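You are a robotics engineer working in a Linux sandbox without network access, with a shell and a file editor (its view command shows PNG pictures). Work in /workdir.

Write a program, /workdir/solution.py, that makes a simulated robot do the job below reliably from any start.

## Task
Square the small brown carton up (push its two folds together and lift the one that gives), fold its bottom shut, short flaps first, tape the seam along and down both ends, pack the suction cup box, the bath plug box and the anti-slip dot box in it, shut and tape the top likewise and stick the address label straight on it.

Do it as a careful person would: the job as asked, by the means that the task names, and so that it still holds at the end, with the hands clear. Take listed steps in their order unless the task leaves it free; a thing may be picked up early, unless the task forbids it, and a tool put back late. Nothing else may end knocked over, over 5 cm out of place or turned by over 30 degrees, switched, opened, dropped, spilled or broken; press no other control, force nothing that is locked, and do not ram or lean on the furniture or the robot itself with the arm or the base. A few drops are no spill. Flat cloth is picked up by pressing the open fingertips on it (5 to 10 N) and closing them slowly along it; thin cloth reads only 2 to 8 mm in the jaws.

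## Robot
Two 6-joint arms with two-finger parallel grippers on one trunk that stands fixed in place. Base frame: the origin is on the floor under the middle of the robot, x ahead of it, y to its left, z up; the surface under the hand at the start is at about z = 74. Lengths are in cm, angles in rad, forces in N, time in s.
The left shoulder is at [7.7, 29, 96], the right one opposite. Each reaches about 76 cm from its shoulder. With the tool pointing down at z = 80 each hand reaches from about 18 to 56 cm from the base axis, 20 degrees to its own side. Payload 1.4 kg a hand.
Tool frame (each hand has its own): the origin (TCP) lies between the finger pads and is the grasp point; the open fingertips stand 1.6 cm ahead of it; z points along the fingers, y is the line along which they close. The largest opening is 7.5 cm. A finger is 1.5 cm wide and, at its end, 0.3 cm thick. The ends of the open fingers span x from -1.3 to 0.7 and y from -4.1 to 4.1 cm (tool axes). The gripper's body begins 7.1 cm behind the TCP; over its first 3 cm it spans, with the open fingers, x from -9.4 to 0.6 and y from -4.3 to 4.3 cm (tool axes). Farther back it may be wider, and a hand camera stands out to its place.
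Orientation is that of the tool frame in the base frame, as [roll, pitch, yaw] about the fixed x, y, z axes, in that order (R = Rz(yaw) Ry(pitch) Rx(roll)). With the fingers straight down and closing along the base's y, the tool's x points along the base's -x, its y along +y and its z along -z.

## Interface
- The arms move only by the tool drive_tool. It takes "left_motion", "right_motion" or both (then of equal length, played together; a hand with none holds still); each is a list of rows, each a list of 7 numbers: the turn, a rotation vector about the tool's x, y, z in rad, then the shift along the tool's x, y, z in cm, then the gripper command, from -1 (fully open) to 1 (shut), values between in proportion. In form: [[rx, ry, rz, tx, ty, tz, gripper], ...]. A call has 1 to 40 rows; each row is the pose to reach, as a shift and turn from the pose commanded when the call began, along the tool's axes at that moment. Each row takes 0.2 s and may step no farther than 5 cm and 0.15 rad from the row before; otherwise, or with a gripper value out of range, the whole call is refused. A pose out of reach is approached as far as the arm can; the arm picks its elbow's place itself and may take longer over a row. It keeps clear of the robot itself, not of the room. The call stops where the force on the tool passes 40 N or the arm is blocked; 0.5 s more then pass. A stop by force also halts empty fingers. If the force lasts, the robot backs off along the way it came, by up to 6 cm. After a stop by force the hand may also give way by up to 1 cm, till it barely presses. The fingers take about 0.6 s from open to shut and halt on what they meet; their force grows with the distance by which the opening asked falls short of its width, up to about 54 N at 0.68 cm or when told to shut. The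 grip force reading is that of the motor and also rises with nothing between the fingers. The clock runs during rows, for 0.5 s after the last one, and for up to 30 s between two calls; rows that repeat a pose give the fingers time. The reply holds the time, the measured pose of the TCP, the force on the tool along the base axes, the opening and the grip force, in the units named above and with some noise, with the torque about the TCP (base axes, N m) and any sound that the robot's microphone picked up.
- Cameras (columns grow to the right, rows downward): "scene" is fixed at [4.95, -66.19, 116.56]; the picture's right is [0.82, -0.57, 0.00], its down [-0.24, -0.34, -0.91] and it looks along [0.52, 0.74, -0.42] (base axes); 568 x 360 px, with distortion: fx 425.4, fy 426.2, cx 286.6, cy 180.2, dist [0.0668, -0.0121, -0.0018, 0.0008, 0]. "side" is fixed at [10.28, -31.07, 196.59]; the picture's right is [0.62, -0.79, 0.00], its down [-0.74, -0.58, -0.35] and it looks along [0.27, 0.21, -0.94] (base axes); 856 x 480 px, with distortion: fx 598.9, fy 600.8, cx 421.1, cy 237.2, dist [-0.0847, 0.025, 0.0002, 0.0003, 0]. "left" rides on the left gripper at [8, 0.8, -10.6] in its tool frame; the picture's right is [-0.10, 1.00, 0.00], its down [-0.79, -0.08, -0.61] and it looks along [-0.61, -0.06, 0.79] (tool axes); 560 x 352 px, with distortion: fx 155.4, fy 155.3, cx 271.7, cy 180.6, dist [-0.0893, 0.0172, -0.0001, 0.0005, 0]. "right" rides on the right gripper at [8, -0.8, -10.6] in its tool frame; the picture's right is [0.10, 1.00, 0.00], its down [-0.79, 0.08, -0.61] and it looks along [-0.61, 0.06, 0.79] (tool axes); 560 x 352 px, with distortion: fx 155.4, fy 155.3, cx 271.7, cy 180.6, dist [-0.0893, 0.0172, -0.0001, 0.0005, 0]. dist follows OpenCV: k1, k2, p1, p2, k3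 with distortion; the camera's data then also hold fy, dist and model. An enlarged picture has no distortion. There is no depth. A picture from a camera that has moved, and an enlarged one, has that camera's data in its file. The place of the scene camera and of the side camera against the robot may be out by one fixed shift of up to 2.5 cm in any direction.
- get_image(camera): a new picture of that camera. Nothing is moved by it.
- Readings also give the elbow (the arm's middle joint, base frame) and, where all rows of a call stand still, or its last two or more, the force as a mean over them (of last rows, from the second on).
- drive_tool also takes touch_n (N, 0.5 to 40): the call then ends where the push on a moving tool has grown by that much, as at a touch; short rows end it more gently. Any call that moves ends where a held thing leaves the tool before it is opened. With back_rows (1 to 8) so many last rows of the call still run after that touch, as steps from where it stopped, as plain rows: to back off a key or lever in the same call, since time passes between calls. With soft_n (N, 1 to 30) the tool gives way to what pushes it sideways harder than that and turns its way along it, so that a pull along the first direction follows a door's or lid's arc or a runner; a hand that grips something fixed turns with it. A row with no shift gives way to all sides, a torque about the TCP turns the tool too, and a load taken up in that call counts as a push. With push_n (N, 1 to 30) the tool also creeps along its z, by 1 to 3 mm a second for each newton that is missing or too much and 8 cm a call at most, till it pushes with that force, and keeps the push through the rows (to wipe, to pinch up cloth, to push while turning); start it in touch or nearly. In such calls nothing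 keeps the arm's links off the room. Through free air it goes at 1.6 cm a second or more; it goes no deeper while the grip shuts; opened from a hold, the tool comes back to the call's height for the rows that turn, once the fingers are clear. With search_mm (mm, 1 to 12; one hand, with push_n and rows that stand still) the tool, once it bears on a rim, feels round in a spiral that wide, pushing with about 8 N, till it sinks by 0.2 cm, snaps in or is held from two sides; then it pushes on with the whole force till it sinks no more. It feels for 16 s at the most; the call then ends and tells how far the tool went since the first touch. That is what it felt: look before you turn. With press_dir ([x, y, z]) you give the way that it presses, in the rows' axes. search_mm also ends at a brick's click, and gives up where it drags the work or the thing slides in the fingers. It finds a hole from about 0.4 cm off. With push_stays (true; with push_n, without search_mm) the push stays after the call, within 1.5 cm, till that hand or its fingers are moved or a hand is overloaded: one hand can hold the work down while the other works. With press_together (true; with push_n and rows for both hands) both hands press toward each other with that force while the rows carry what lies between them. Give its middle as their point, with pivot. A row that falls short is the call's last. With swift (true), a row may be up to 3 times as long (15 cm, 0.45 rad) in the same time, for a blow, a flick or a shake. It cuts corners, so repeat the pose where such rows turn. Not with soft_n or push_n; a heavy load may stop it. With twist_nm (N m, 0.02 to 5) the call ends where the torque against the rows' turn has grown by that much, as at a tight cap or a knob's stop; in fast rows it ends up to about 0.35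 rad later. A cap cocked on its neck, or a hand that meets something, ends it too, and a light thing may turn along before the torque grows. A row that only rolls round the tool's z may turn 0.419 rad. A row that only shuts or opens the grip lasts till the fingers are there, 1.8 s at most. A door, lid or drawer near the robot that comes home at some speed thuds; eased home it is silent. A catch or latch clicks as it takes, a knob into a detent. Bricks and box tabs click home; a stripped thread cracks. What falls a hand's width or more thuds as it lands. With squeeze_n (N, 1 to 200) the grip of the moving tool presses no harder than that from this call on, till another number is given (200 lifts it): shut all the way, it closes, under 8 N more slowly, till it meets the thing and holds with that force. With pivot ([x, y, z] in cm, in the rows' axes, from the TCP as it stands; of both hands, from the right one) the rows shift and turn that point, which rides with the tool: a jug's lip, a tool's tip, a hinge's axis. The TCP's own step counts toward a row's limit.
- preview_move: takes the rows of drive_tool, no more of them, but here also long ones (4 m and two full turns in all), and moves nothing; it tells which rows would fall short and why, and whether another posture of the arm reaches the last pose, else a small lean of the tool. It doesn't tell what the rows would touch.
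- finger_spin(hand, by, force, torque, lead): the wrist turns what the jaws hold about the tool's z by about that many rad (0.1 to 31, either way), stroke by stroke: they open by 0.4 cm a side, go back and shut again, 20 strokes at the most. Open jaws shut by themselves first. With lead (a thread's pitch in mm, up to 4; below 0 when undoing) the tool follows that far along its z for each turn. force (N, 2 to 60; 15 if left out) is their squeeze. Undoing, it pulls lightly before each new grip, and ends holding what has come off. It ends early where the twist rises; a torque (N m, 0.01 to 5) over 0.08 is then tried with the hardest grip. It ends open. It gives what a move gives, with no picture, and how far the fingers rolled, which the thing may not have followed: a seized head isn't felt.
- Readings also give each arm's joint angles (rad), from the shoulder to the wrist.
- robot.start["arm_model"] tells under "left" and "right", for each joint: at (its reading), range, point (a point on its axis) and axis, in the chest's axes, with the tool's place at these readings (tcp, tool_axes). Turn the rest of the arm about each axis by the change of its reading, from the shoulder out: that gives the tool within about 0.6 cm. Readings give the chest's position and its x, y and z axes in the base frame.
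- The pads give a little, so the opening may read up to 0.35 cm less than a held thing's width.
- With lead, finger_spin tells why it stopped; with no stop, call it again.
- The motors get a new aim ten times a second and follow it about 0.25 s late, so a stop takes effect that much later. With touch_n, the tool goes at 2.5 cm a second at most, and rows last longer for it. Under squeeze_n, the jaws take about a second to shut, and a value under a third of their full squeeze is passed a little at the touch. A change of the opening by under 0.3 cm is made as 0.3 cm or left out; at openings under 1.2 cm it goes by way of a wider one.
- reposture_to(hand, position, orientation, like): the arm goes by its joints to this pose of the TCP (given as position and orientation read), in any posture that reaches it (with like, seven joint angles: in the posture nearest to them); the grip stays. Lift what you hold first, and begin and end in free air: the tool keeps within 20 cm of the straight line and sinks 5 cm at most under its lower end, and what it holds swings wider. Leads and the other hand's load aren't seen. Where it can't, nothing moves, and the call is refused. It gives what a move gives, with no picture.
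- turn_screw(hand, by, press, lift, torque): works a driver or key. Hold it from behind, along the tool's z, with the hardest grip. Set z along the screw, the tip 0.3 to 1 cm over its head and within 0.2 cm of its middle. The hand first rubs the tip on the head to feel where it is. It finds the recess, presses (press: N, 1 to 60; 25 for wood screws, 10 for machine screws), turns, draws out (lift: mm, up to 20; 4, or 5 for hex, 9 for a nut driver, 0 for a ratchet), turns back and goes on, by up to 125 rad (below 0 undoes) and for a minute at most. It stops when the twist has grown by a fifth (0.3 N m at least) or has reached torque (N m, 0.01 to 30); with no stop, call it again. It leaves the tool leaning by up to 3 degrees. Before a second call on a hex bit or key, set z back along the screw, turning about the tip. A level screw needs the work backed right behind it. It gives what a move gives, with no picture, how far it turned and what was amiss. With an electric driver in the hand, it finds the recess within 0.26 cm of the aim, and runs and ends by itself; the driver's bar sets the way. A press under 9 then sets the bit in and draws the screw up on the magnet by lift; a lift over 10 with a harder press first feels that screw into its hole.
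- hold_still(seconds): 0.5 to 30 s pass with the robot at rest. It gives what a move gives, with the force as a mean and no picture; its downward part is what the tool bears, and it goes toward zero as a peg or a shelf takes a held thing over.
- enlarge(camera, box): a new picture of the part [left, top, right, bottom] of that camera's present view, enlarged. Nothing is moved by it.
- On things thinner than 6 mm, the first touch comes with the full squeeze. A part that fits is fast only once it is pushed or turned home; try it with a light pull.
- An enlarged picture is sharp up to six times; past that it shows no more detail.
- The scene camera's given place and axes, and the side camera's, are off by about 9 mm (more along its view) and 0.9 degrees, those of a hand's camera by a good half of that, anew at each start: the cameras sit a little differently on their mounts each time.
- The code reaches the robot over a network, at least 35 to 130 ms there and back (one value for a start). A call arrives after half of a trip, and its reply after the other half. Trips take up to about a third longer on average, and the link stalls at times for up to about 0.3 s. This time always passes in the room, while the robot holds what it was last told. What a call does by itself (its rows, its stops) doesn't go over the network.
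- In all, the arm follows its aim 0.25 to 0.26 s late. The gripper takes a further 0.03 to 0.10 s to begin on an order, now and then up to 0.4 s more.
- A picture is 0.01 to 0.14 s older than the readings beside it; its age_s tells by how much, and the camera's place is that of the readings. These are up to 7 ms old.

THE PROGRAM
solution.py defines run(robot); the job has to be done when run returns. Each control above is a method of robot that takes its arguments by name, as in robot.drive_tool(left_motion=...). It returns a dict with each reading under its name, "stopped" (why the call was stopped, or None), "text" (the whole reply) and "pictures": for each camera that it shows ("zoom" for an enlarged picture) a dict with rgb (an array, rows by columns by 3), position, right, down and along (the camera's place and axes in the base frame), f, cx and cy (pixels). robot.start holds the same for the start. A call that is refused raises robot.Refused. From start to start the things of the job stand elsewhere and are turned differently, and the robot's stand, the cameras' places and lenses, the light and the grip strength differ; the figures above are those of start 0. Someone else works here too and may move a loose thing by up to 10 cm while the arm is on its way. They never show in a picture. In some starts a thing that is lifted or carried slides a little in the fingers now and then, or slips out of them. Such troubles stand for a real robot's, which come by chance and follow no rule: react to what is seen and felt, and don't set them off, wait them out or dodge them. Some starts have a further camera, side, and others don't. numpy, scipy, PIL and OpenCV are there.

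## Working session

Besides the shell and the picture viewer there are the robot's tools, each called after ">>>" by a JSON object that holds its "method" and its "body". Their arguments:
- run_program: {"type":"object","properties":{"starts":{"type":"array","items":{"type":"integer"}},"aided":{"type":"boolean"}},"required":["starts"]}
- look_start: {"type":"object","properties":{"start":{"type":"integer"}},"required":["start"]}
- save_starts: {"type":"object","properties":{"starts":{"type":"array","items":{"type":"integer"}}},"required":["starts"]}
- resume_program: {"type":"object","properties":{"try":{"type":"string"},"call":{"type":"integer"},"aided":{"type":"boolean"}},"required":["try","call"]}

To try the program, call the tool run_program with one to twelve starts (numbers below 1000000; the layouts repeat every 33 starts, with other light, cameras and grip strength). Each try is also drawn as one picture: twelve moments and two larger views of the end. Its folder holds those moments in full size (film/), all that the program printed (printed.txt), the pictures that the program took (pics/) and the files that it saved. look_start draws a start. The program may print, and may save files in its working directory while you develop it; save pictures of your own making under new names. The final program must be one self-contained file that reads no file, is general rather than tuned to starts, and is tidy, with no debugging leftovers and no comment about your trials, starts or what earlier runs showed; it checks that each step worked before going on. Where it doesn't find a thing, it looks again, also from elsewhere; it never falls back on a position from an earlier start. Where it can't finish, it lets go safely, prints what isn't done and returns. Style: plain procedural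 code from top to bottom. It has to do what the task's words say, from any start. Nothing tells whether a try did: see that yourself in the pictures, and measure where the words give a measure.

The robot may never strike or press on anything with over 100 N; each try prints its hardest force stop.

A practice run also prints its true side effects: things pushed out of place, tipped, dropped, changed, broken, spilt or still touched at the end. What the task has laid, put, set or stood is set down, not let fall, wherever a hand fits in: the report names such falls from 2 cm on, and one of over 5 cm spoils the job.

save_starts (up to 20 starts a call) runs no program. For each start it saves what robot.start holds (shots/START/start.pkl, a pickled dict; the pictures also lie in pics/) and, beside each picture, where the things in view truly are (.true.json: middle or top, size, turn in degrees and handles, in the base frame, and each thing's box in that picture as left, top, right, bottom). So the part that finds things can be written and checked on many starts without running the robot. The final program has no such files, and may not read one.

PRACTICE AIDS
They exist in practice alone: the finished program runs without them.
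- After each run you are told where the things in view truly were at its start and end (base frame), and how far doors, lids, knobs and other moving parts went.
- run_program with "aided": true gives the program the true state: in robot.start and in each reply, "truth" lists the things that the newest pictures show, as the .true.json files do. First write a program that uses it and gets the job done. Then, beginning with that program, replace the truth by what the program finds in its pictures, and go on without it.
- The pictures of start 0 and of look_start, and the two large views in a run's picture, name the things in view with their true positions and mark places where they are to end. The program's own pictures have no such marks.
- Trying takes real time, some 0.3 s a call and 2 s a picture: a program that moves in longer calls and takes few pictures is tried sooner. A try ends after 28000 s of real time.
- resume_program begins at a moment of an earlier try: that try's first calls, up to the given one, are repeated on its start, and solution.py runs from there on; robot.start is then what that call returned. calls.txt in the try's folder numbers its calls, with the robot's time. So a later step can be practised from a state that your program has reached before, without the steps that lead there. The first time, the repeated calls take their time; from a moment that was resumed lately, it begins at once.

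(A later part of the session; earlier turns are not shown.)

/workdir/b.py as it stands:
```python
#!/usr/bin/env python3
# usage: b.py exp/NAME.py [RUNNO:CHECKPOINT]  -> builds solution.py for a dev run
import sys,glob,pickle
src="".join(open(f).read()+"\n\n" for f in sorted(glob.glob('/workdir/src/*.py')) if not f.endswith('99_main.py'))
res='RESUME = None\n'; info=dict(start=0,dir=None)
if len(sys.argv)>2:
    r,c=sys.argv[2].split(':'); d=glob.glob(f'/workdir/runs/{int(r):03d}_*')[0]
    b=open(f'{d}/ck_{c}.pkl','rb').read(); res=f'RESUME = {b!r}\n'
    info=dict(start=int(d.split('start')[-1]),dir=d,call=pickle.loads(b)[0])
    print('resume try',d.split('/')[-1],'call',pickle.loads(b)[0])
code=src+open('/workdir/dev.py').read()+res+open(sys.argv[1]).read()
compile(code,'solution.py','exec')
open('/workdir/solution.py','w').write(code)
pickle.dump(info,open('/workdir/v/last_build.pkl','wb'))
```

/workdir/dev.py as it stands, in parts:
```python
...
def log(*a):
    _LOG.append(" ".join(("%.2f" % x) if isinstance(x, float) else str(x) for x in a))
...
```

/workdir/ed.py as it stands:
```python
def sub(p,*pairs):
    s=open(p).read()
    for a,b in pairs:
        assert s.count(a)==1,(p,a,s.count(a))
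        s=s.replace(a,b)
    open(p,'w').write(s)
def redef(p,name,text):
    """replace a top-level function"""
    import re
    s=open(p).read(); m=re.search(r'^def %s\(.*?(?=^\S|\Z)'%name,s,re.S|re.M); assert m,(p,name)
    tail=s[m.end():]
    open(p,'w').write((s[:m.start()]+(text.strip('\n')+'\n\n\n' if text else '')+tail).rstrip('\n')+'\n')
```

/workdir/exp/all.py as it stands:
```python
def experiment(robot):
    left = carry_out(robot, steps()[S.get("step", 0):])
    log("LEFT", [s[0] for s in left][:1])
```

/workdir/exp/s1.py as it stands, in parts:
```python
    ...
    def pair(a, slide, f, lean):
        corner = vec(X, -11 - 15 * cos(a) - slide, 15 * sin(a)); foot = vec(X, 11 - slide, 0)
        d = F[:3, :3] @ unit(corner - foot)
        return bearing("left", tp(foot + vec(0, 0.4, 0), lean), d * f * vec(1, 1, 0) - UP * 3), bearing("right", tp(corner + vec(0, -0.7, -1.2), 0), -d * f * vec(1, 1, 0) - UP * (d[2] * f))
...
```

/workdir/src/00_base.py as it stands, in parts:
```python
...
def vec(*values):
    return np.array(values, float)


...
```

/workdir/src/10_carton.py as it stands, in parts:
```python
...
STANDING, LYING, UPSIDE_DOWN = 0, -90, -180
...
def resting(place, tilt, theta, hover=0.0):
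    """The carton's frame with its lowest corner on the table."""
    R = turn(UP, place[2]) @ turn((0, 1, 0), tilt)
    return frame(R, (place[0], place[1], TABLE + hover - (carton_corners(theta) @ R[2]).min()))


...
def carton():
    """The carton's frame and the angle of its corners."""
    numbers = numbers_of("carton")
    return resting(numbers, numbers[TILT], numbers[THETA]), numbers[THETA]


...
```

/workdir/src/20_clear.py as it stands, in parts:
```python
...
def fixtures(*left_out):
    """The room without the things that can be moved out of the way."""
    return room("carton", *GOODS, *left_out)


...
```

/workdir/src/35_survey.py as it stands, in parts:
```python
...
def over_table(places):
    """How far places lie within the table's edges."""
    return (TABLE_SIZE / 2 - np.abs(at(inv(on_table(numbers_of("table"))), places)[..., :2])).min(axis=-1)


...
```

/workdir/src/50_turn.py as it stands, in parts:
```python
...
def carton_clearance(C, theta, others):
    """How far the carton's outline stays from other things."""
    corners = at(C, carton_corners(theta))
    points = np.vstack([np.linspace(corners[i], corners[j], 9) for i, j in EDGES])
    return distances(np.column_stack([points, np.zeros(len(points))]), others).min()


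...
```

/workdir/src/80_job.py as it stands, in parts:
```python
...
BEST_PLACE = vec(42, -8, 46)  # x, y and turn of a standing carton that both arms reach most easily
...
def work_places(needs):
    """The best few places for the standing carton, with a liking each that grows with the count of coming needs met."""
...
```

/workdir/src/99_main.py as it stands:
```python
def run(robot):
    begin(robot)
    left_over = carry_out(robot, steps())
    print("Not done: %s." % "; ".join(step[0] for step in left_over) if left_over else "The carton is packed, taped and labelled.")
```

```bash
cd /workdir && python3 - <<'E'
from ed import *
redef('src/80_job.py','work_places','''def work_places(needs):
    """The best few places for the standing carton, with a liking each that grows with the count of coming needs met."""
    theta, others, found = np.clip(carton()[1], 86, 110), fixtures("table"), []
    places = [vec(*place) for place in product(range(32, 57, 2), range(-22, 29, 2), range(4, 71, 6))]
    places.sort(key=lambda place: np.linalg.norm((place - BEST_PLACE) / vec(1, 1.5, 3)))
    for count in range(len(needs), 0, -1):
        fitting = []
        for place in places:
            if len(fitting) < 10 and over_table(place) > 8.5 and all(np.abs((place - known) / vec(1, 1, 3)).sum() > 3 for known, liking in fitting if liking > 2 * count - 1.4):
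                C = resting(place, STANDING, theta)
                spare = min(1.0, (over_table(place) - 8) / 3, (carton_clearance(C, theta, others) - 1) / 2)
                for need in needs[:count][::-1]:
                    spare = min(spare, need(C, theta)) if spare > 0.1 else 0
                fitting += [(place, 2 * (count - 1 + spare))] * int(spare > 0.1)
        found += fitting
    log("! places", len(found), *["%s %.1f" % f for f in sorted(found, key=lambda pair: -pair[1])[:2]])  #DEV
    return sorted(found, key=lambda pair: -pair[1])''')
E
export OMP_NUM_THREADS=1; time python3 plan.py 0 v | grep -v ==== ; ./b.py exp/all.py; nohup python3 plan.py all > v/plan_all.txt 2>&1 &
```

```text
0 OK t612 cpu 24 pinch 2 pass 6 gun 2
 ! places 10 [40. -10. 46.] 2.0 [40. -6. 46.] 2.0
 ! squaring place [45. -14. 3.] [42. -11. 3.] 1.20
 ! lifting 1.50 {'left': (-1, 0), 'right': (-1, 0)} {'left': (-1, 0), 'right': (-1, 0)}
 ! shift bath plug box left spare 2.0 bonus -0.2 [47. 17. 116.] [53. 29. 150.]
 ! bend 1.22 (-1, 0) (1, -15)
 ! places 20 [40. -10. 46.] 4.0 [40. -6. 46.] 4.0
 ! pinch 5.1 left [0, 0, -30, 1] 25 [40. -6. 46.]
 ! short 1.06 (-3.5, -1, 12, 0, 0) (-3.5, -1, 12, 30, 5)
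 ! long 1.30 (1, 50, -30) (-1, 50, 0)
 ! shift gun right spare 1.8 bonus -0.2 [60. -46. 13.] [51 -45 30]
 ! straddle (8, 30, 1) 1.20
 ! places 30 [42. -6. 40.] 5.5 [42. -8. 46.] 5.5
 ! topple 1.3 (1, (40, 60), (0, 42)) (-1, (0, 60), (0, 60)) [37. -6. 60.]
 ! pinch 5.2 right [0, -3.5, -15, 1] 35 [42. -10. 52.]
 ! shift suction cup box left spare 2.0 bonus -0.2 [30. 14. -61.] [32. 14. 330.]
 ! shift anti-slip dot box left spare 1.8 bonus 0.0 [33. 26. 164.] [29. 8. 30.]
 ! shift bath plug box left spare 2.0 bonus -0.2 [53. 29. 150.] [32. 14. 150.]
 ! short 1.28 (-3.5, -1, 12, 0, 0) (-3.5, -1, 0, 20, 0)
 ! long 0.70 (1, 30, -20) (-1, 40, 0)
 ! shift gun right spare 1.8 bonus -0.2 [51. -45. 30.] [60. -46. 13.]
 ! label ((1.4460556433367906), (-1, 15, 0)) 2.00 (-1, 15, 0)
real	0m24.787s
user	0m24.670s
sys	0m0.065s
```

>>> {"method": "run_program", "body": {"starts": [99,103,105], "aided": true}}

```text
start 99: the program ran to its end; ended at 317 s after 174 calls; force stops 0; side effects: none; picture: runs/060_start99/film.png
truly, at the start (base frame, cm): suction cup box middle [30.2, 14.2, 75.8], turned -61.0 degrees; small brown carton inside top [39.8, -7.0, 81.8], turned -87.0 degrees; bath plug box middle [47.3, 17.1, 75.5], turned 116.0 degrees; anti-slip dot box middle [32.8, 26.1, 75.3], turned 164.0 degrees; address label middle [60.8, 14.3, 81.5], turned -78.0 degrees; small brown carton front bottom flap middle [35.4, -7.3, 74.2], turned to 0.0 degrees (shut 90.0, open 0.0); small brown carton left bottom flap middle [35.6, -3.7, 74.8], turned to 0.0 degrees (shut 90.0, open 0.0); small brown carton back bottom flap middle [36.1, -22.2, 75.1], turned to 0.0 degrees (shut 90.0, open 0.0); small brown carton left wall middle [44.1, -3.3, 74.8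], turned to 2.0 degrees (shut 90.0, open 0.0); small brown carton right bottom flap middle [36.6, -25.7, 74.4], turned to -0.0 degrees (shut 90.0, open 0.0); small brown carton back wall middle [44.9, -21.8, 75.1], turned to 178.0 degrees (shut 90.0, open 0.0); small brown carton right wall middle [45.1, -25.3, 74.4], turned to 2.0 degrees (shut 90.0, open 0.0); small brown carton left top flap middle [52.6, -2.9, 74.8], turned to 0.0 degrees (shut 90.0, open 0.0); small brown carton front top flap middle [53.1, -6.4, 74.2], turned to 0.0 degrees (shut 90.0, open 0.0); small brown carton back top flap middle [53.8, -21.4, 75.1], turned to 0.0 degrees (shut 90.0, open 0.0); small brown carton right top flap middle [53.6, -24.9, 74.4], turned to -0.0 degrees (shut 90.0, open 0.0)
truly, at the end (base frame, cm): small brown carton middle [41.9, -23.2, 74.2], turned -92.0 degrees; suction cup box middle [30.2, 14.2, 75.8], turned -61.0 degrees; small brown carton inside top [37.4, -23.1, 81.8], turned -92.0 degrees; bath plug box middle [46.8, 28.5, 75.5], turned -179.0 degrees; anti-slip dot box middle [32.8, 26.1, 75.3], turned 164.0 degrees; address label middle [60.8, 14.3, 81.5], turned -78.0 degrees; small brown carton front bottom flap middle [33.0, -22.9, 74.2], turned to 0.2 degrees (shut 90.0, open 0.0); small brown carton left bottom flap middle [33.5, -19.4, 74.8], turned to 0.1 degrees (shut 90.0, open 0.0); small brown carton back wall middle [41.4, -38.2, 75.1], turned to 178.0 degrees (shut 90.0, open 0.0); small brown carton right top flap middle [49.8, -41.9, 74.4], turned to 0.1 degrees (shut 90.0, open 0.0); small brown carton back bottom flap middle [32.6, -37.9, 75.1], turned to 0.3 degrees (shut 90.0, open 0.0); small brown carton back top flap middle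 [50.3, -38.5, 75.1], turned to 0.3 degrees (shut 90.0, open 0.0); small brown carton left wall middle [42.0, -19.7, 74.8], turned to 2.0 degrees (shut 90.0, open 0.0); blue tape gun middle [56.3, -48.1, 76.9], turned 13.0 degrees; small brown carton front top flap middle [50.8, -23.5, 74.2], turned to 0.4 degrees (shut 90.0, open 0.0); small brown carton left top flap middle [50.5, -19.9, 74.8], turned to -0.1 degrees (shut 90.0, open 0.0)
truly, parts that move: small brown carton front bottom flap turns from 90 (shut) to 0 (open) degrees: 0 at the start, -0.1 to 0.2 on the way, 0.2 at the end; small brown carton left bottom flap turns from 90 (shut) to 0 (open) degrees: 0 at the start, 0 to 0.2 on the way, 0.1 at the end; small brown carton back bottom flap turns from 90 (shut) to 0 (open) degrees: 0 at the start, 0 to 0.4 on the way, 0.3 at the end; small brown carton left wall turns from 90 (shut) to 0 (open) degrees: 2 at the start, 2 to 13.8 on the way, 2 at the end; small brown carton right bottom flap turns from 90 (shut) to 0 (open) degrees: -0 at the start, -0.2 to 0.1 on the way, 0.1 at the end; small brown carton back wall turns from 90 (shut) to 0 (open) degrees: 178 at the start, 166.2 to 178 on the way, 178 at the end; small brown carton right wall turns from 90 (shut) to 0 (open) degrees: 2 at the start, 2 to 13.8 on the way, 2 at the end; small brown carton left top flap turns from 90 (shut) to 0 (open) degrees: 0 at the start, -0.2 to 0 on the way, -0.1 at the end
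Could not square the carton up: the carton does not stay square.
Could not square the carton up: the carton does not stay square.
Could not square the carton up: the carton does not stay square.
Could not square the carton up: the carton does not stay square.

start 103: the program ran to its end; ended at 125 s after 50 calls; force stops 0; side effects: none; picture: runs/060_start103/film.png
truly, at the start (base frame, cm): suction cup box middle [38.0, 22.9, 75.8], turned 35.0 degrees; small brown carton inside top [42.9, -4.2, 81.8], turned -99.0 degrees; bath plug box middle [54.8, 29.9, 75.5], turned -126.0 degrees; anti-slip dot box middle [34.6, 39.7, 75.3], turned 34.0 degrees; address label middle [67.3, 22.6, 81.5], turned -103.0 degrees; small brown carton back bottom flap middle [36.2, -18.3, 75.1], turned to 0.0 degrees (shut 90.0, open 0.0); small brown carton front bottom flap middle [38.5, -3.5, 74.2], turned to 0.0 degrees (shut 90.0, open 0.0); small brown carton left bottom flap middle [39.4, -0.1, 74.8], turned to 0.0 degrees (shut 90.0, open 0.0); small brown carton right bottom flap middle [36.0, -21.8, 74.4], turned to -0.0 degrees (shut 90.0, open 0.0); small brown carton back wall middle [45.0, -19.7, 75.1], turned to 178.0 degrees (shut 90.0, open 0.0); small brown carton left wall middle [47.8, -1.4, 74.8], turned to 2.0 degrees (shut 90.0, open 0.0); small brown carton right wall middle [44.4, -23.2, 74.4], turned to 2.0 degrees (shut 90.0, open 0.0); small brown carton back top flap middle [53.7, -21.0, 75.1], turned to 0.0 degrees (shut 90.0, open 0.0); small brown carton front top flap middle [56.1, -6.2, 74.2], turned to 0.0 degrees (shut 90.0, open 0.0); small brown carton left top flap middle [56.2, -2.7, 74.8], turned to 0.0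 degrees (shut 90.0, open 0.0); small brown carton right top flap middle [52.8, -24.4, 74.4], turned to -0.0 degrees (shut 90.0, open 0.0)
truly, at the end (base frame, cm): small brown carton middle [47.3, -4.9, 74.2], turned -99.0 degrees; suction cup box middle [38.0, 22.9, 75.8], turned 35.0 degrees; small brown carton inside top [42.9, -4.2, 81.8], turned -99.0 degrees; bath plug box middle [54.8, 29.9, 75.5], turned -126.0 degrees; anti-slip dot box middle [34.6, 39.7, 75.3], turned 34.0 degrees; address label middle [67.3, 22.6, 81.5], turned -103.0 degrees; small brown carton right wall middle [44.4, -23.2, 74.4], turned to 2.0 degrees (shut 90.0, open 0.0); small brown carton right bottom flap middle [36.0, -21.8, 74.4], turned to -0.0 degrees (shut 90.0, open 0.0); small brown carton back wall middle [45.0, -19.7, 75.1], turned to 178.0 degrees (shut 90.0, open 0.0); small brown carton right top flap middle [52.8, -24.4, 74.4], turned to -0.0 degrees (shut 90.0, open 0.0); small brown carton back bottom flap middle [36.2, -18.3, 75.1], turned to 0.0 degrees (shut 90.0, open 0.0); small brown carton back top flap middle [53.7, -21.0, 75.1], turned to 0.0 degrees (shut 90.0, open 0.0); blue tape gun middle [58.7, -40.7, 76.9], turned -1.0 degrees; small brown carton front bottom flap middle [38.5, -3.5, 74.2], turned to 0.0 degrees (shut 90.0, open 0.0); small brown carton front top flap middle [56.1, -6.2, 74.2], turned to 0.0 degrees (shut 90.0, open 0.0); label feeder middle [70.5, 21.9, 77.7], turned -103.0 degrees
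truly, parts that move: small brown carton back bottom flap turns from 90 (shut) to 0 (open) degrees: 0 at the start, 0 to 0 on the way, 0 at the end; small brown carton front bottom flap turns from 90 (shut) to 0 (open) degrees: 0 at the start, 0 to 0 on the way, 0 at the end; small brown carton left bottom flap turns from 90 (shut) to 0 (open) degrees: 0 at the start, 0 to 0 on the way, 0 at the end; small brown carton right bottom flap turns from 90 (shut) to 0 (open) degrees: -0 at the start, -0 to -0 on the way, -0 at the end; small brown carton back wall turns from 90 (shut) to 0 (open) degrees: 178 at the start, 178 to 178 on the way, 178 at the end; small brown carton left wall turns from 90 (shut) to 0 (open) degrees: 2 at the start, 2 to 2 on the way, 2 at the end; small brown carton right wall turns from 90 (shut) to 0 (open) degrees: 2 at the start, 2 to 2 on the way, 2 at the end; small brown carton back top flap turns from 90 (shut) to 0 (open) degrees: 0 at the start, 0 to 0 on the way, 0 at the end
Could not square the carton up: the left hand finds no free way.
Could not square the carton up: the left hand finds no free way.
Could not square the carton up: the left hand finds no free way.
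Could not square the carton up: the left hand finds no free way.

start 105: the program ran to its end; ended at 284 s after 147 calls; force stops 0; side effects: none; picture: runs/060_start105/film.png
truly, at the start (base frame, cm): suction cup box middle [27.3, 21.3, 75.8], turned -141.0 degrees; small brown carton inside top [40.8, -1.4, 81.8], turned -83.0 degrees; bath plug box middle [32.0, 32.1, 75.5], turned 3.0 degrees; anti-slip dot box middle [45.2, 37.6, 75.3], turned 112.0 degrees; address label middle [55.5, 21.9, 81.5], turned -83.0 degrees; small brown carton left bottom flap middle [36.4, 1.6, 74.8], turned to 0.0 degrees (shut 90.0, open 0.0); small brown carton front bottom flap middle [36.4, -1.9, 74.2], turned to 0.0 degrees (shut 90.0, open 0.0); small brown carton back bottom flap middle [38.1, -16.8, 75.1], turned to 0.0 degrees (shut 90.0, open 0.0); small brown carton left wall middle [44.8, 2.6, 74.8], turned to 2.0 degrees (shut 90.0, open 0.0); small brown carton right bottom flap middle [38.9, -20.2, 74.4], turned to -0.0 degrees (shut 90.0, open 0.0); small brown carton back wall middle [46.9, -15.8, 75.1], turned to 178.0 degrees (shut 90.0, open 0.0); small brown carton left top flap middle [53.3, 3.6, 74.8], turned to 0.0 degrees (shut 90.0, open 0.0); small brown carton right wall middle [47.3, -19.3, 74.4], turned to 2.0 degrees (shut 90.0, open 0.0); small brown carton front top flap middle [54.0, 0.1, 74.2], turned to 0.0 degrees (shut 90.0, open 0.0); small brown carton back top flap middle [55.7, -14.8, 75.1], turned to 0.0 degrees (shut 90.0, open 0.0); label feeder middle [58.8, 22.3, 77.7], turned -83.0 degrees
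truly, at the end (base frame, cm): small brown carton middle [43.4, -6.4, 74.2], turned -81.0 degrees; suction cup box middle [27.3, 21.3, 75.8], turned -141.0 degrees; small brown carton inside top [39.0, -7.1, 81.8], turned -81.0 degrees; bath plug box middle [32.0, 32.1, 75.5], turned 3.0 degrees; anti-slip dot box middle [45.2, 37.6, 75.3], turned 112.0 degrees; address label middle [55.5, 21.9, 81.5], turned -83.0 degrees; blue tape gun middle [49.4, -42.8, 76.9], turned 17.0 degrees; small brown carton right wall middle [46.4, -24.6, 74.4], turned to 2.0 degrees (shut 90.0, open 0.0); small brown carton right bottom flap middle [38.0, -26.0, 74.4], turned to 0.0 degrees (shut 90.0, open 0.0); small brown carton back wall middle [45.8, -21.2, 75.1], turned to 178.0 degrees (shut 90.0, open 0.0); small brown carton back bottom flap middle [37.1, -22.6, 75.1], turned to 0.3 degrees (shut 90.0, open 0.0); small brown carton back top flap middle [54.6, -19.7, 75.1], turned to 0.4 degrees (shut 90.0, open 0.0); small brown carton left wall middle [42.9, -2.9, 74.8], turned to 2.0 degrees (shut 90.0, open 0.0); small brown carton front bottom flap middle [34.7, -7.8, 74.2], turned to 0.5 degrees (shut 90.0, open 0.0); wrapping paper stack middle [66.0, -59.9, 75.2], turned -83.0 degrees; small brown carton left top flap middle [51.2, -1.5, 74.8], turned to -0.0 degrees (shut 90.0, open 0.0)
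truly, parts that move: small brown carton left bottom flap turns from 90 (shut) to 0 (open) degrees: 0 at the start, -1.2 to 0 on the way, -0.9 at the end; small brown carton front bottom flap turns from 90 (shut) to 0 (open) degrees: 0 at the start, 0 to 0.7 on the way, 0.5 at the end; small brown carton back bottom flap turns from 90 (shut) to 0 (open) degrees: 0 at the start, 0 to 0.3 on the way, 0.3 at the end; small brown carton left wall turns from 90 (shut) to 0 (open) degrees: 2 at the start, 2 to 19 on the way, 2 at the end; small brown carton right bottom flap turns from 90 (shut) to 0 (open) degrees: -0 at the start, -0.1 to 0.2 on the way, 0 at the end; small brown carton back wall turns from 90 (shut) to 0 (open) degrees: 178 at the start, 161 to 178 on the way, 178 at the end; small brown carton left top flap turns from 90 (shut) to 0 (open) degrees: 0 at the start, -0.1 to 0.4 on the way, -0 at the end; small brown carton right wall turns from 90 (shut) to 0 (open) degrees: 2 at the start, 2 to 19 on the way, 2 at the end
Could not square the carton up: the carton does not stay square.
Could not square the carton up: the carton does not stay square.
Could not square the carton up: the carton does not stay square.
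Could not square the carton up: the carton does not stay square.
```

```bash
cd /workdir && ls && wc -l src/*.py && for d in runs/060_*; do echo "== $d"; ls $d; tail -n 60 $d/log.txt; done
```

```text
a.py
b.py
calib.py
dev.py
dry.py
ds.py
dump.py
ed.py
exp
fitk.py
k1.py
k1b.py
k2.py
k3.py
k4.py
k5.py
k6.py
k7.py
k8.py
k9.py
lab.py
lay.py
m.py
old
pics
plan.py
r.py
runs
see.py
shots
solution.py
src
start0
top.py
v
vis.py
   323 src/00_base.py
   122 src/10_carton.py
   197 src/20_clear.py
   317 src/30_sight.py
   201 src/35_survey.py
   148 src/37_hold.py
   157 src/38_square.py
   159 src/40_fold.py
   167 src/50_turn.py
   203 src/60_tape.py
    54 src/65_pack.py
    91 src/70_label.py
   119 src/80_job.py
     4 src/99_main.py
  2262 total
== runs/060_start103
calls.txt
ck_s0.pkl
ck_s1.pkl
film
film.png
log.txt
look_023_surv.pkl
look_026_cart.pkl
look_033_cart.pkl
look_040_cart.pkl
look_047_cart.pkl
pics
printed.txt
rec.pkl
solution.py
! ==== 0 find the things t0 ck s0 call 0
#23 see carton [ 46.3 -12.3] [ -9.   2.   0.   0.  -0.  -0. -90.] err [ 0.2 -0. ] [0 0 0 0 0 0] s95 n1604 d0.25
#23 see gun [ 62.6 -39.8] [359.] err [0.3 0.2] [0] s80 n1082 d0.30
#23 see feeder [67.6 22.8] [-13.] err [0.3 0.2] [0] s85 n667 d0.27
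#23 see suction [38.2 23. ] [36.] err [0.2 0.1] [1] s68 n275 d0.27
#23 see bath pl [55. 30.] [55.] err [0.2 0.1] [1] s61 n252 d0.28
#23 see anti-sl [34.7 39.8] [35.] err [0.1 0.1] [1] s74 n208 d0.30
! ==== 1 square the carton up t43 ck s1 call 23
! places 10 [42. -8. 46.] 2.0 [ 42. -10.  40.] 2.0
! squaring place [ 46. -12.  -9.] [ 46. -12.  -9.] 1.20
! lifting 1.50 {'left': (-1, 0), 'right': (-1, 0)} {'left': (-1, 0), 'right': (-1, 0)}
!! FAILED square the carton up the left hand finds no free way
! places 10 [42. -8. 46.] 2.0 [ 42. -10.  40.] 2.0
! squaring place [ 46. -12.  -9.] [ 46. -12.  -9.] 1.20
! lifting 1.50 {'left': (-1, 0), 'right': (-1, 0)} {'left': (-1, 0), 'right': (-1, 0)}
!! FAILED square the carton up the left hand finds no free way
! places 10 [42. -8. 46.] 2.0 [ 42. -10.  40.] 2.0
! squaring place [ 46. -12.  -9.] [ 46. -12.  -9.] 1.20
! lifting 1.50 {'left': (-1, 0), 'right': (-1, 0)} {'left': (-1, 0), 'right': (-1, 0)}
!! FAILED square the carton up the left hand finds no free way
! places 10 [42. -8. 46.] 2.0 [ 42. -10.  40.] 2.0
! squaring place [ 46. -12.  -9.] [ 46. -12.  -9.] 1.20
! lifting 1.50 {'left': (-1, 0), 'right': (-1, 0)} {'left': (-1, 0), 'right': (-1, 0)}
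!! FAILED square the carton up the left hand finds no free way
LEFT ['square the carton up']
real time 257 s, calls 50, sim 125 s
== runs/060_start105
calls.txt
ck_s0.pkl
ck_s1.pkl
film
film.png
log.txt
look_023_surv.pkl
look_025_cart.pkl
look_031_cart.pkl
look_050_cart.pkl
look_056_cart.pkl
look_062_cart.pkl
look_069_cart.pkl
look_079_cart.pkl
look_085_cart.pkl
look_091_cart.pkl
look_110_cart.pkl
look_116_cart.pkl
look_122_cart.pkl
look_129_cart.pkl
look_145_cart.pkl
pics
printed.txt
rec.pkl
solution.py
  push (20, 17) span 36.63 wall 2 |   0   0   0  -0 | [46.2 -8.3 76.3] yaw 7 tip 90
  push (20, 20) span 36.58 wall 2 |   0   0   0  -0 | [46.2 -8.3 76.3] yaw 7 tip 90
  push (20, 23) span 36.28 wall 14 |  -0   0  -0  -0 | [46.1 -8.2 76.2] yaw 7 tip 90
  push (20, 26) span 36.29 wall 14 |  -0   0  -0  -0 | [46.1 -8.2 76.2] yaw 7 tip 90
  push (20, 29) span 36.24 wall 14 |  -0   0  -0  -0 | [46.1 -8.2 76.2] yaw 7 tip 90
   #42 drive_tool stopped in row 2 (right hand): the arm was blocked (hand on something outside); the commanded pose is now the measured one
  push (20, 32) span 38.24 wall 2 |   0   0   0  -0 | [46.1 -8.4 74.6] yaw 7 tip 90
  push (20, 35) span 7.67 wall 2 |   0   0   0  -0 | [ 46.3 -10.1  74.6] yaw 7 tip 90
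  push (100, 7.608695652173913) span 18.35 wall 2 |   0   0   0  -0 | [ 46.4 -10.2  74.6] yaw 7 tip 90
  push (45, -3) span 34.28 wall 2 |   0   0   0   ? | [ 46.4 -10.2  74.6] yaw 7 tip 90
#50 see carton [ 46.3 -10. ] [  8.   2.  -1.  -1.  -1.   5. -90.] err [-0.1  0.2] [ 0  0 -1 -1 -1  0] s92 n344 d0.08 [35, 87]
!! FAILED square the carton up the carton does not stay square
! places 10 [42. -8. 46.] 2.0 [ 40. -10.  46.] 2.0
! squaring place [ 46. -10.   7.] [43. -7.  7.] 1.20
! lifting 1.50 {'left': (-1, 0), 'right': (-1, 0)} {'left': (-1, 0), 'right': (-1, 0)}
#69 see carton [45.  -3.1] [  1.   2.  -3.   0.  -2.   6. -90.] err [-0.1  0.4] [ 0  0 -3  0 -2  6] s94 n284 d0.09
  push (0, 6) span 33.18 wall 2 |   0   0   0  -0 | [44.9 -2.5 74.6] yaw 1 tip 90
  push (8, 11) span 31.93 wall 2 |   0   0   0  -0 | [44.1 -2.1 75. ] yaw -2 tip 90
  push (20, 14) span 30.04 wall 2 |   0   0   0  -0 | [43.6 -1.7 76.5] yaw -4 tip 90
  push (100, 3.0434782608695654) span 21.67 wall 2 |   0   1  -1   0 | [ 45.6 -10.3  74.6] yaw 2 tip 90
  push (45, -3) span 34.35 wall 2 |   ?   1  -1   0 | [ 45.6 -10.3  74.6] yaw 2 tip 90
#79 see carton [ 45.4 -10. ] [  2.   2.  -2.   0.  -2.   6. -90.] err [-0.1  0.3] [ 0  0 -2  0 -1  6] s92 n385 d0.08 [28, 87]
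!! FAILED square the carton up the carton does not stay square
! places 10 [42. -8. 46.] 2.0 [ 40. -10.  46.] 2.0
! squaring place [ 45. -10.   2.] [ 45. -10.   2.] 1.20
! lifting 1.50 {'left': (-1, 0), 'right': (-1, 0)} {'left': (-1, 0), 'right': (-1, 0)}
  push (0, 6) span 36.74 wall 2 |   0   1  -1   0 | [ 45.6 -10.3  74.6] yaw 2 tip 90
  push (8, 11) span 36.63 wall 2 |   0   1  -1   0 | [ 45.7 -10.2  74.9] yaw 3 tip 90
  push (20, 14) span 36.49 wall 2 |   0   1  -1   0 | [ 45.9 -10.   76.5] yaw 3 tip 90
  push (20, 17) span 36.48 wall 2 |   0   1  -1   0 | [ 45.9 -10.   76.5] yaw 3 tip 90
  push (20, 20) span 36.40 wall 2 |   0   1  -1   0 | [ 45.9 -10.   76.5] yaw 3 tip 90
  push (20, 23) span 36.07 wall 16 |   0   1  -1   0 | [45.9 -9.9 76.5] yaw 3 tip 90
  push (20, 26) span 36.03 wall 16 |   0   1  -1   0 | [45.9 -9.9 76.5] yaw 3 tip 90
  push (20, 29) span 35.99 wall 16 |   0   1  -1   0 | [45.9 -9.9 76.5] yaw 3 tip 90
   #102 drive_tool stopped in row 1 (right hand): the arm was blocked; the commanded pose is now the measured one
  push (20, 32) span 38.39 wall 2 |   0   1  -1   0 | [ 45.8 -10.3  74.6] yaw 3 tip 90
  push (20, 35) span 7.66 wall 2 |   0   1  -1   0 | [ 45.9 -12.5  74.6] yaw 5 tip 90
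  push (100, 7.608695652173913) span 18.45 wall 2 |   0   1  -1   0 | [ 45.9 -12.7  74.6] yaw 5 tip 90
  push (45, -3) span 33.76 wall 2 |   0   1  -1   ? | [ 45.9 -12.7  74.6] yaw 5 tip 90
#110 see carton [ 45.8 -12.4] [  5.   2.  -1.  -0.  -2.   5. -90.] err [-0.1  0.2] [ 0  0 -1 -1 -1  0] s92 n342 d0.08 [35, 86]
!! FAILED square the carton up the carton does not stay square
! places 10 [42. -8. 46.] 2.0 [ 40. -10.  46.] 2.0
! squaring place [ 46. -12.   4.] [43. -9.  4.] 1.20
! lifting 1.50 {'left': (-1, 0), 'right': (-1, 0)} {'left': (-1, 0), 'right': (-1, 0)}
  push (0, 6) span 36.79 wall 2 |   0   1  -1   0 | [43.9 -9.3 74.7] yaw 6 tip 90
  push (8, 11) span 36.68 wall 5 |   0   1  -1   0 | [43.9 -9.2 75.1] yaw 7 tip 90
  push (20, 14) span 36.27 wall 18 |   0   1  -1   0 | [43.9 -8.8 76.7] yaw 7 tip 90
  push (20, 17) span 36.18 wall 19 |   0   1  -1   0 | [43.9 -8.8 76.8] yaw 7 tip 90
  push (20, 20) span 36.14 wall 19 |   0   1  -1   0 | [43.9 -8.8 76.8] yaw 7 tip 90
  push (20, 23) span 36.10 wall 19 |   0   1  -1   0 | [43.9 -8.8 76.8] yaw 7 tip 90
  push (20, 26) span 36.04 wall 19 |   0   1  -1   0 | [43.9 -8.8 76.8] yaw 7 tip 90
   #137 drive_tool stopped in row 2 (right hand): the arm was blocked; the commanded pose is now the measured one
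  push (20, 29) span 38.57 wall 2 |   0   1  -1   0 | [43.9 -9.2 74.6] yaw 7 tip 90
  push (20, 32) span 10.42 wall 4 |   0   0  -1   0 | [ 44.3 -12.2  74.9] yaw 8 tip 90
  push (100, 6.956521739130435) span 18.94 wall 2 |   0   0  -1   0 | [ 44.6 -13.8  74.6] yaw 9 tip 90
  push (45, -3) span 33.75 wall 2 |   0   0  -1   0 | [ 44.6 -13.8  74.6] yaw 9 tip 90
#145 see carton [ 44.5 -13.5] [  9.   2.  -1.   0.  -2.   5. -90.] err [-0.1  0.3] [ 0  0 -1  0 -1  5] s92 n357 d0.08 [34, 87]
!! FAILED square the carton up the carton does not stay square
LEFT ['square the carton up']
real time 576 s, calls 147, sim 284 s
== runs/060_start99
calls.txt
ck_s0.pkl
ck_s1.pkl
film
film.png
log.txt
look_023_surv.pkl
look_025_cart.pkl
look_026_bath.pkl
look_031_bath.pkl
look_043_bath.pkl
look_049_cart.pkl
look_056_cart.pkl
look_073_cart.pkl
look_079_cart.pkl
look_085_cart.pkl
look_092_cart.pkl
look_108_cart.pkl
look_114_cart.pkl
look_120_cart.pkl
look_127_cart.pkl
look_143_cart.pkl
look_149_cart.pkl
look_155_cart.pkl
look_162_cart.pkl
look_172_cart.pkl
pics
printed.txt
rec.pkl
solution.py
  push (20, 20) span 36.77 wall 14 |  -0   0  -0  -0 | [ 44.7 -11.5  76.1] yaw 3 tip 90
  push (20, 23) span 36.75 wall 14 |  -0   0  -0  -0 | [ 44.7 -11.5  76.1] yaw 3 tip 90
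  push (20, 26) span 36.75 wall 14 |  -0   0  -0  -0 | [ 44.7 -11.5  76.1] yaw 3 tip 90
  push (20, 29) span 36.73 wall 14 |  -0   0  -0  -0 | [ 44.7 -11.5  76.1] yaw 3 tip 90
   #65 drive_tool stopped in row 2 (right hand): the arm was blocked (hand on something outside); the commanded pose is now the measured one
  push (20, 32) span 38.74 wall 2 |   0  -0   0  -0 | [ 44.7 -11.7  74.6] yaw 3 tip 90
  push (20, 35) span 7.45 wall 2 |   0  -0   0  -0 | [ 44.7 -12.4  74.6] yaw 4 tip 90
  push (100, 7.608695652173913) span 18.24 wall 2 |   0   0   0  -0 | [ 44.7 -13.2  74.6] yaw 4 tip 90
  push (45, -3) span 34.34 wall 2 |   0   0   0   ? | [ 44.7 -13.2  74.6] yaw 4 tip 90
#73 see carton [ 44.7 -12.9] [  4.   3.   1.  -1.   0.  -1. -90.] err [-0.   0.3] [ 0  1  1 -1  0  0] s90 n334 d0.06 [36, 84]
!! FAILED square the carton up the carton does not stay square
! places 10 [42. -8. 46.] 2.0 [ 40. -10.  46.] 2.0
! squaring place [ 45. -13.   4.] [ 45. -10.   4.] 1.20
! lifting 1.50 {'left': (-1, 0), 'right': (-1, 0)} {'left': (-1, -10), 'right': (-1, 0)}
  push (0, 6) span 36.94 wall 2 |   0   0   0   0 | [ 45.1 -10.2  74.8] yaw 4 tip 90
  push (8, 11) span 36.86 wall 2 |   0   0   0   0 | [ 45.1 -10.2  74.9] yaw 4 tip 90
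  push (20, 14) span 36.79 wall 2 |   0   0   0   0 | [ 45.1 -10.1  76.4] yaw 4 tip 89
  push (20, 17) span 36.74 wall 2 |   0   0   0   0 | [ 45.1 -10.1  76.5] yaw 4 tip 90
  push (20, 20) span 36.71 wall 2 |   0   0   0   0 | [ 45.1 -10.1  76.4] yaw 4 tip 89
  push (20, 23) span 36.69 wall 2 |   0   0   0   0 | [ 45.  -10.1  76.4] yaw 4 tip 89
  push (20, 26) span 36.65 wall 2 |   0   0   0   0 | [ 45.  -10.1  76.4] yaw 4 tip 89
   #100 drive_tool stopped in row 2 (right hand): the arm was blocked (hand on something outside); the commanded pose is now the measured one
  push (20, 29) span 38.52 wall 2 |   0  -0   0  -0 | [ 44.9 -10.3  74.6] yaw 4 tip 90
  push (20, 32) span 9.48 wall 2 |   0  -0   0  -0 | [ 45.  -12.7  74.6] yaw 5 tip 90
  push (100, 6.956521739130435) span 18.66 wall 2 |   0   0   0  -0 | [ 45.3 -15.2  74.6] yaw 4 tip 90
  push (45, -3) span 34.10 wall 2 |   ?   0   0  -0 | [ 45.3 -15.2  74.6] yaw 4 tip 90
#108 see carton [ 45.2 -15. ] [  4.   2.   2.   0.   0.   0. -90.] err [-0.1  0.2] [0 0 2 0 0 0] s91 n342 d0.07 [31, 86]
!! FAILED square the carton up the carton does not stay square
! places 10 [42. -8. 46.] 2.0 [ 40. -10.  46.] 2.0
! squaring place [ 45. -15.   4.] [ 42. -15.  -6.] 1.20
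! lifting 1.37 {'left': (-1, 0), 'right': (-1, 0)} {'left': (-1, -10), 'right': (-1, 0)}
#127 see carton [ 44.2 -14.7] [  1.   2.  -1.   2.  -5.   0. -90.] err [-0.1  0.2] [ 0  0 -1  2 -5  0] s92 n251 d0.08
  push (0, 6) span 37.09 wall 2 |   0   0   0  -0 | [ 44.1 -15.   74.7] yaw 0 tip 90
  push (8, 11) span 37.05 wall 2 |   0   0   0  -0 | [ 44.3 -14.9  74.8] yaw 1 tip 90
  push (20, 14) span 36.93 wall 2 |   0   0   0  -0 | [ 44.4 -14.8  76.2] yaw 1 tip 91
  push (20, 17) span 36.90 wall 2 |   0   0   0  -0 | [ 44.4 -14.8  76.2] yaw 1 tip 91
  push (20, 20) span 36.86 wall 2 |   0   0   0  -0 | [ 44.4 -14.8  76.2] yaw 1 tip 91
  push (20, 23) span 36.78 wall 2 |   0   0   0  -0 | [ 44.4 -14.8  76.2] yaw 1 tip 91
  push (20, 26) span 36.79 wall 2 |   0   0   0  -0 | [ 44.4 -14.8  76.2] yaw 1 tip 90
   #135 drive_tool stopped in row 2 (right hand): the arm was blocked (hand on something outside); the commanded pose is now the measured one
  push (20, 29) span 38.76 wall 2 |   0   0   0   0 | [ 44.4 -15.   74.6] yaw 1 tip 90
  push (20, 32) span 9.41 wall 2 |   0   0   0   0 | [ 44.4 -17.5  74.6] yaw 3 tip 90
  push (100, 6.956521739130435) span 18.66 wall 2 |   0   0   0   0 | [ 44.6 -20.4  74.6] yaw 3 tip 90
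  push (45, -3) span 34.21 wall 2 |   0   0   0   0 | [ 44.5 -20.3  74.6] yaw 3 tip 90
#143 see carton [ 44.5 -20.1] [  3.   2.   1.   0.  -1.   0. -90.] err [-0.1  0.2] [ 0  0  0  0 -1  0] s86 n340 d0.07 [31, 81]
!! FAILED square the carton up the carton does not stay square
#149 see carton [ 45. -19.] [  1.   3.   1.   0.  -1.  -1. -90.] err [-0.1  0.3] [ 0  1  0  0 -1 -1] s90 n362 d0.06
! places 10 [42. -8. 46.] 2.0 [ 40. -10.  46.] 2.0
! squaring place [ 45. -19.   1.] [ 42. -16.  -9.] 1.20
! lifting 1.50 {'left': (-1, -10), 'right': (-1, 0)} {'left': (-1, -5), 'right': (-1, 0)}
#162 see carton [ 42.6 -17.6] [ -3.   2.   0.   2.  -5.  -1. -90.] err [-0.1  0.3] [ 0  0  0  2 -5 -1] s76 n279 d0.09
  push (0, 6) span 32.95 wall 2 |   0   0   0   0 | [ 42.7 -17.9  74.7] yaw -4 tip 90
  push (8, 11) span 26.53 wall 2 |   0   ?   0   0 | [ 41.8 -21.3  74.6] yaw -1 tip 90
  push (20, 14) span 23.58 wall 2 |   0   0   0   0 | [ 41.8 -21.3  74.6] yaw -1 tip 90
  push (100, 3.0434782608695654) span 20.97 wall 2 |   0   0   0   0 | [ 41.7 -30.7  74.6] yaw -2 tip 90
  push (45, -3) span 34.49 wall 2 |   0   0   0   0 | [ 41.7 -30.7  74.6] yaw -2 tip 90
#172 see carton [ 41.6 -30.3] [ -2.   2.   1.   1.   0.  -1. -90.] err [-0.1  0.4] [0 0 1 0 0 0] s88 n326 d0.08 [32, 82]
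!! FAILED square the carton up the carton does not stay square
LEFT ['square the carton up']
real time 643 s, calls 174, sim 317 s
```

```bash
cd /workdir && cat v/plan_all.txt | cut -c1-220 | tail -n 80; cat b.py m.py
```

```text
0 OK t612 cpu 25 pinch 2 pass 6 gun 2
1 STOP tape the bottom t167 cpu 64 pinch 2 pass 1 gun 0
 !! FAILED tape the bottom the gun is out of reach
2 STOP tape the bottom t172 cpu 71 pinch 2 pass 1 gun 0
 !! FAILED tape the bottom the gun is out of reach
3 OK t625 cpu 50 pinch 2 pass 7 gun 2
4 OK t619 cpu 29 pinch 2 pass 5 gun 2
5 CRASH aceback (most recent call last):
 File "/workdir/plan.py", line 44, in one
 try: left=carry_out(r,steps()); res='OK' if not left else 'STOP '+left[0][0]
 ~~~~~~~~~^^^^^^^^^^^
 File "all", line 2274, in carry_out
 File "all", line 1472, in square_up
 File "all", line 1395, in lift_fold
 File "all", line 1385, in squaring_place
 File "all", line 1381, in <lambda>
 File "all", line 1701, in pinch_room
 File "all", line 1676, in plan_pinch
IndexError: list index out of range
 t0 cpu 5 pinch 0 pass 0 gun 0
6 OK t623 cpu 62 pinch 2 pass 5 gun 2
7 OK t636 cpu 66 pinch 2 pass 6 gun 2
8 OK t616 cpu 41 pinch 2 pass 5 gun 2
9 STOP pack the bath plug box t369 cpu 336 pinch 2 pass 3 gun 1
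 !! FAILED pack the bath plug box the bath plug box is out of reach
10 OK t615 cpu 35 pinch 2 pass 6 gun 2
11 STOP square the carton up t6 cpu 36 pinch 0 pass 0 gun 0
 !! FAILED square the carton up the carton's folds are out of reach
12 OK t613 cpu 38 pinch 2 pass 6 gun 1
13 OK t614 cpu 37 pinch 2 pass 6 gun 2
14 OK t665 cpu 37 pinch 2 pass 7 gun 2
15 OK t617 cpu 33 pinch 2 pass 6 gun 2
16 OK t612 cpu 27 pinch 2 pass 5 gun 2
17 OK t629 cpu 38 pinch 2 pass 7 gun 2
18 OK t606 cpu 31 pinch 2 pass 6 gun 2
19 OK t611 cpu 49 pinch 2 pass 6 gun 2
#!/usr/bin/env python3
# usage: b.py exp/NAME.py [RUNNO:CHECKPOINT]  -> builds solution.py for a dev run
import sys,glob,pickle
src="".join(open(f).read()+"\n\n" for f in sorted(glob.glob('/workdir/src/*.py')) if not f.endswith('99_main.py'))
res='RESUME = None\n'; info=dict(start=0,dir=None)
if len(sys.argv)>2:
    r,c=sys.argv[2].split(':'); d=glob.glob(f'/workdir/runs/{int(r):03d}_*')[0]
    b=open(f'{d}/ck_{c}.pkl','rb').read(); res=f'RESUME = {b!r}\n'
    info=dict(start=int(d.split('start')[-1]),dir=d,call=pickle.loads(b)[0])
    print('resume try',d.split('/')[-1],'call',pickle.loads(b)[0])
code=src+open('/workdir/dev.py').read()+res+open(sys.argv[1]).read()
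compile(code,'solution.py','exec')
open('/workdir/solution.py','w').write(code)
pickle.dump(info,open('/workdir/v/last_build.pkl','wb'))
#!/usr/bin/env python3
# usage: m.py [RUNNO|-] [glob] [cols] [width] -> prints log, montage of snaps in v/m.jpg
import sys,glob,cv2,numpy as np,os
a=sys.argv[1:]+[None]*4
runs=sorted(glob.glob('/workdir/runs/*'),key=lambda d:int(os.path.basename(d).split('_')[0]))
d=runs[-1] if a[0] in (None,'-') else glob.glob(f'/workdir/runs/{int(a[0]):03d}_*')[0]
pats=(a[1] or '*').split(',')
fs=sorted({f for p in pats for f in glob.glob(f'{d}/s[0-9]*{p}*.jpg')}); cols=int(a[2] or 3); w=int(a[3] or 520); h=w*5//8
print(d,len(fs),'pictures')
if a[1] is None and os.path.exists(d+'/log.txt'): print(__import__('re').sub(r'\[ ','[',__import__('re').sub(' +',' ',open(d+'/log.txt').read())))
ims=[]
for f in fs:
    im=cv2.resize(cv2.imread(f),(w,h),interpolation=cv2.INTER_AREA); cv2.putText(im,os.path.basename(f)[1:-4],(4,14),0,.5,(0,255,255),1); ims.append(im)
if ims:
    while len(ims)%cols: ims.append(np.zeros_like(ims[0]))
    cv2.imwrite('/workdir/v/m.jpg',np.vstack([np.hstack(ims[i:i+cols]) for i in range(0,len(ims),cols)]),[cv2.IMWRITE_JPEG_QUALITY,90])
```

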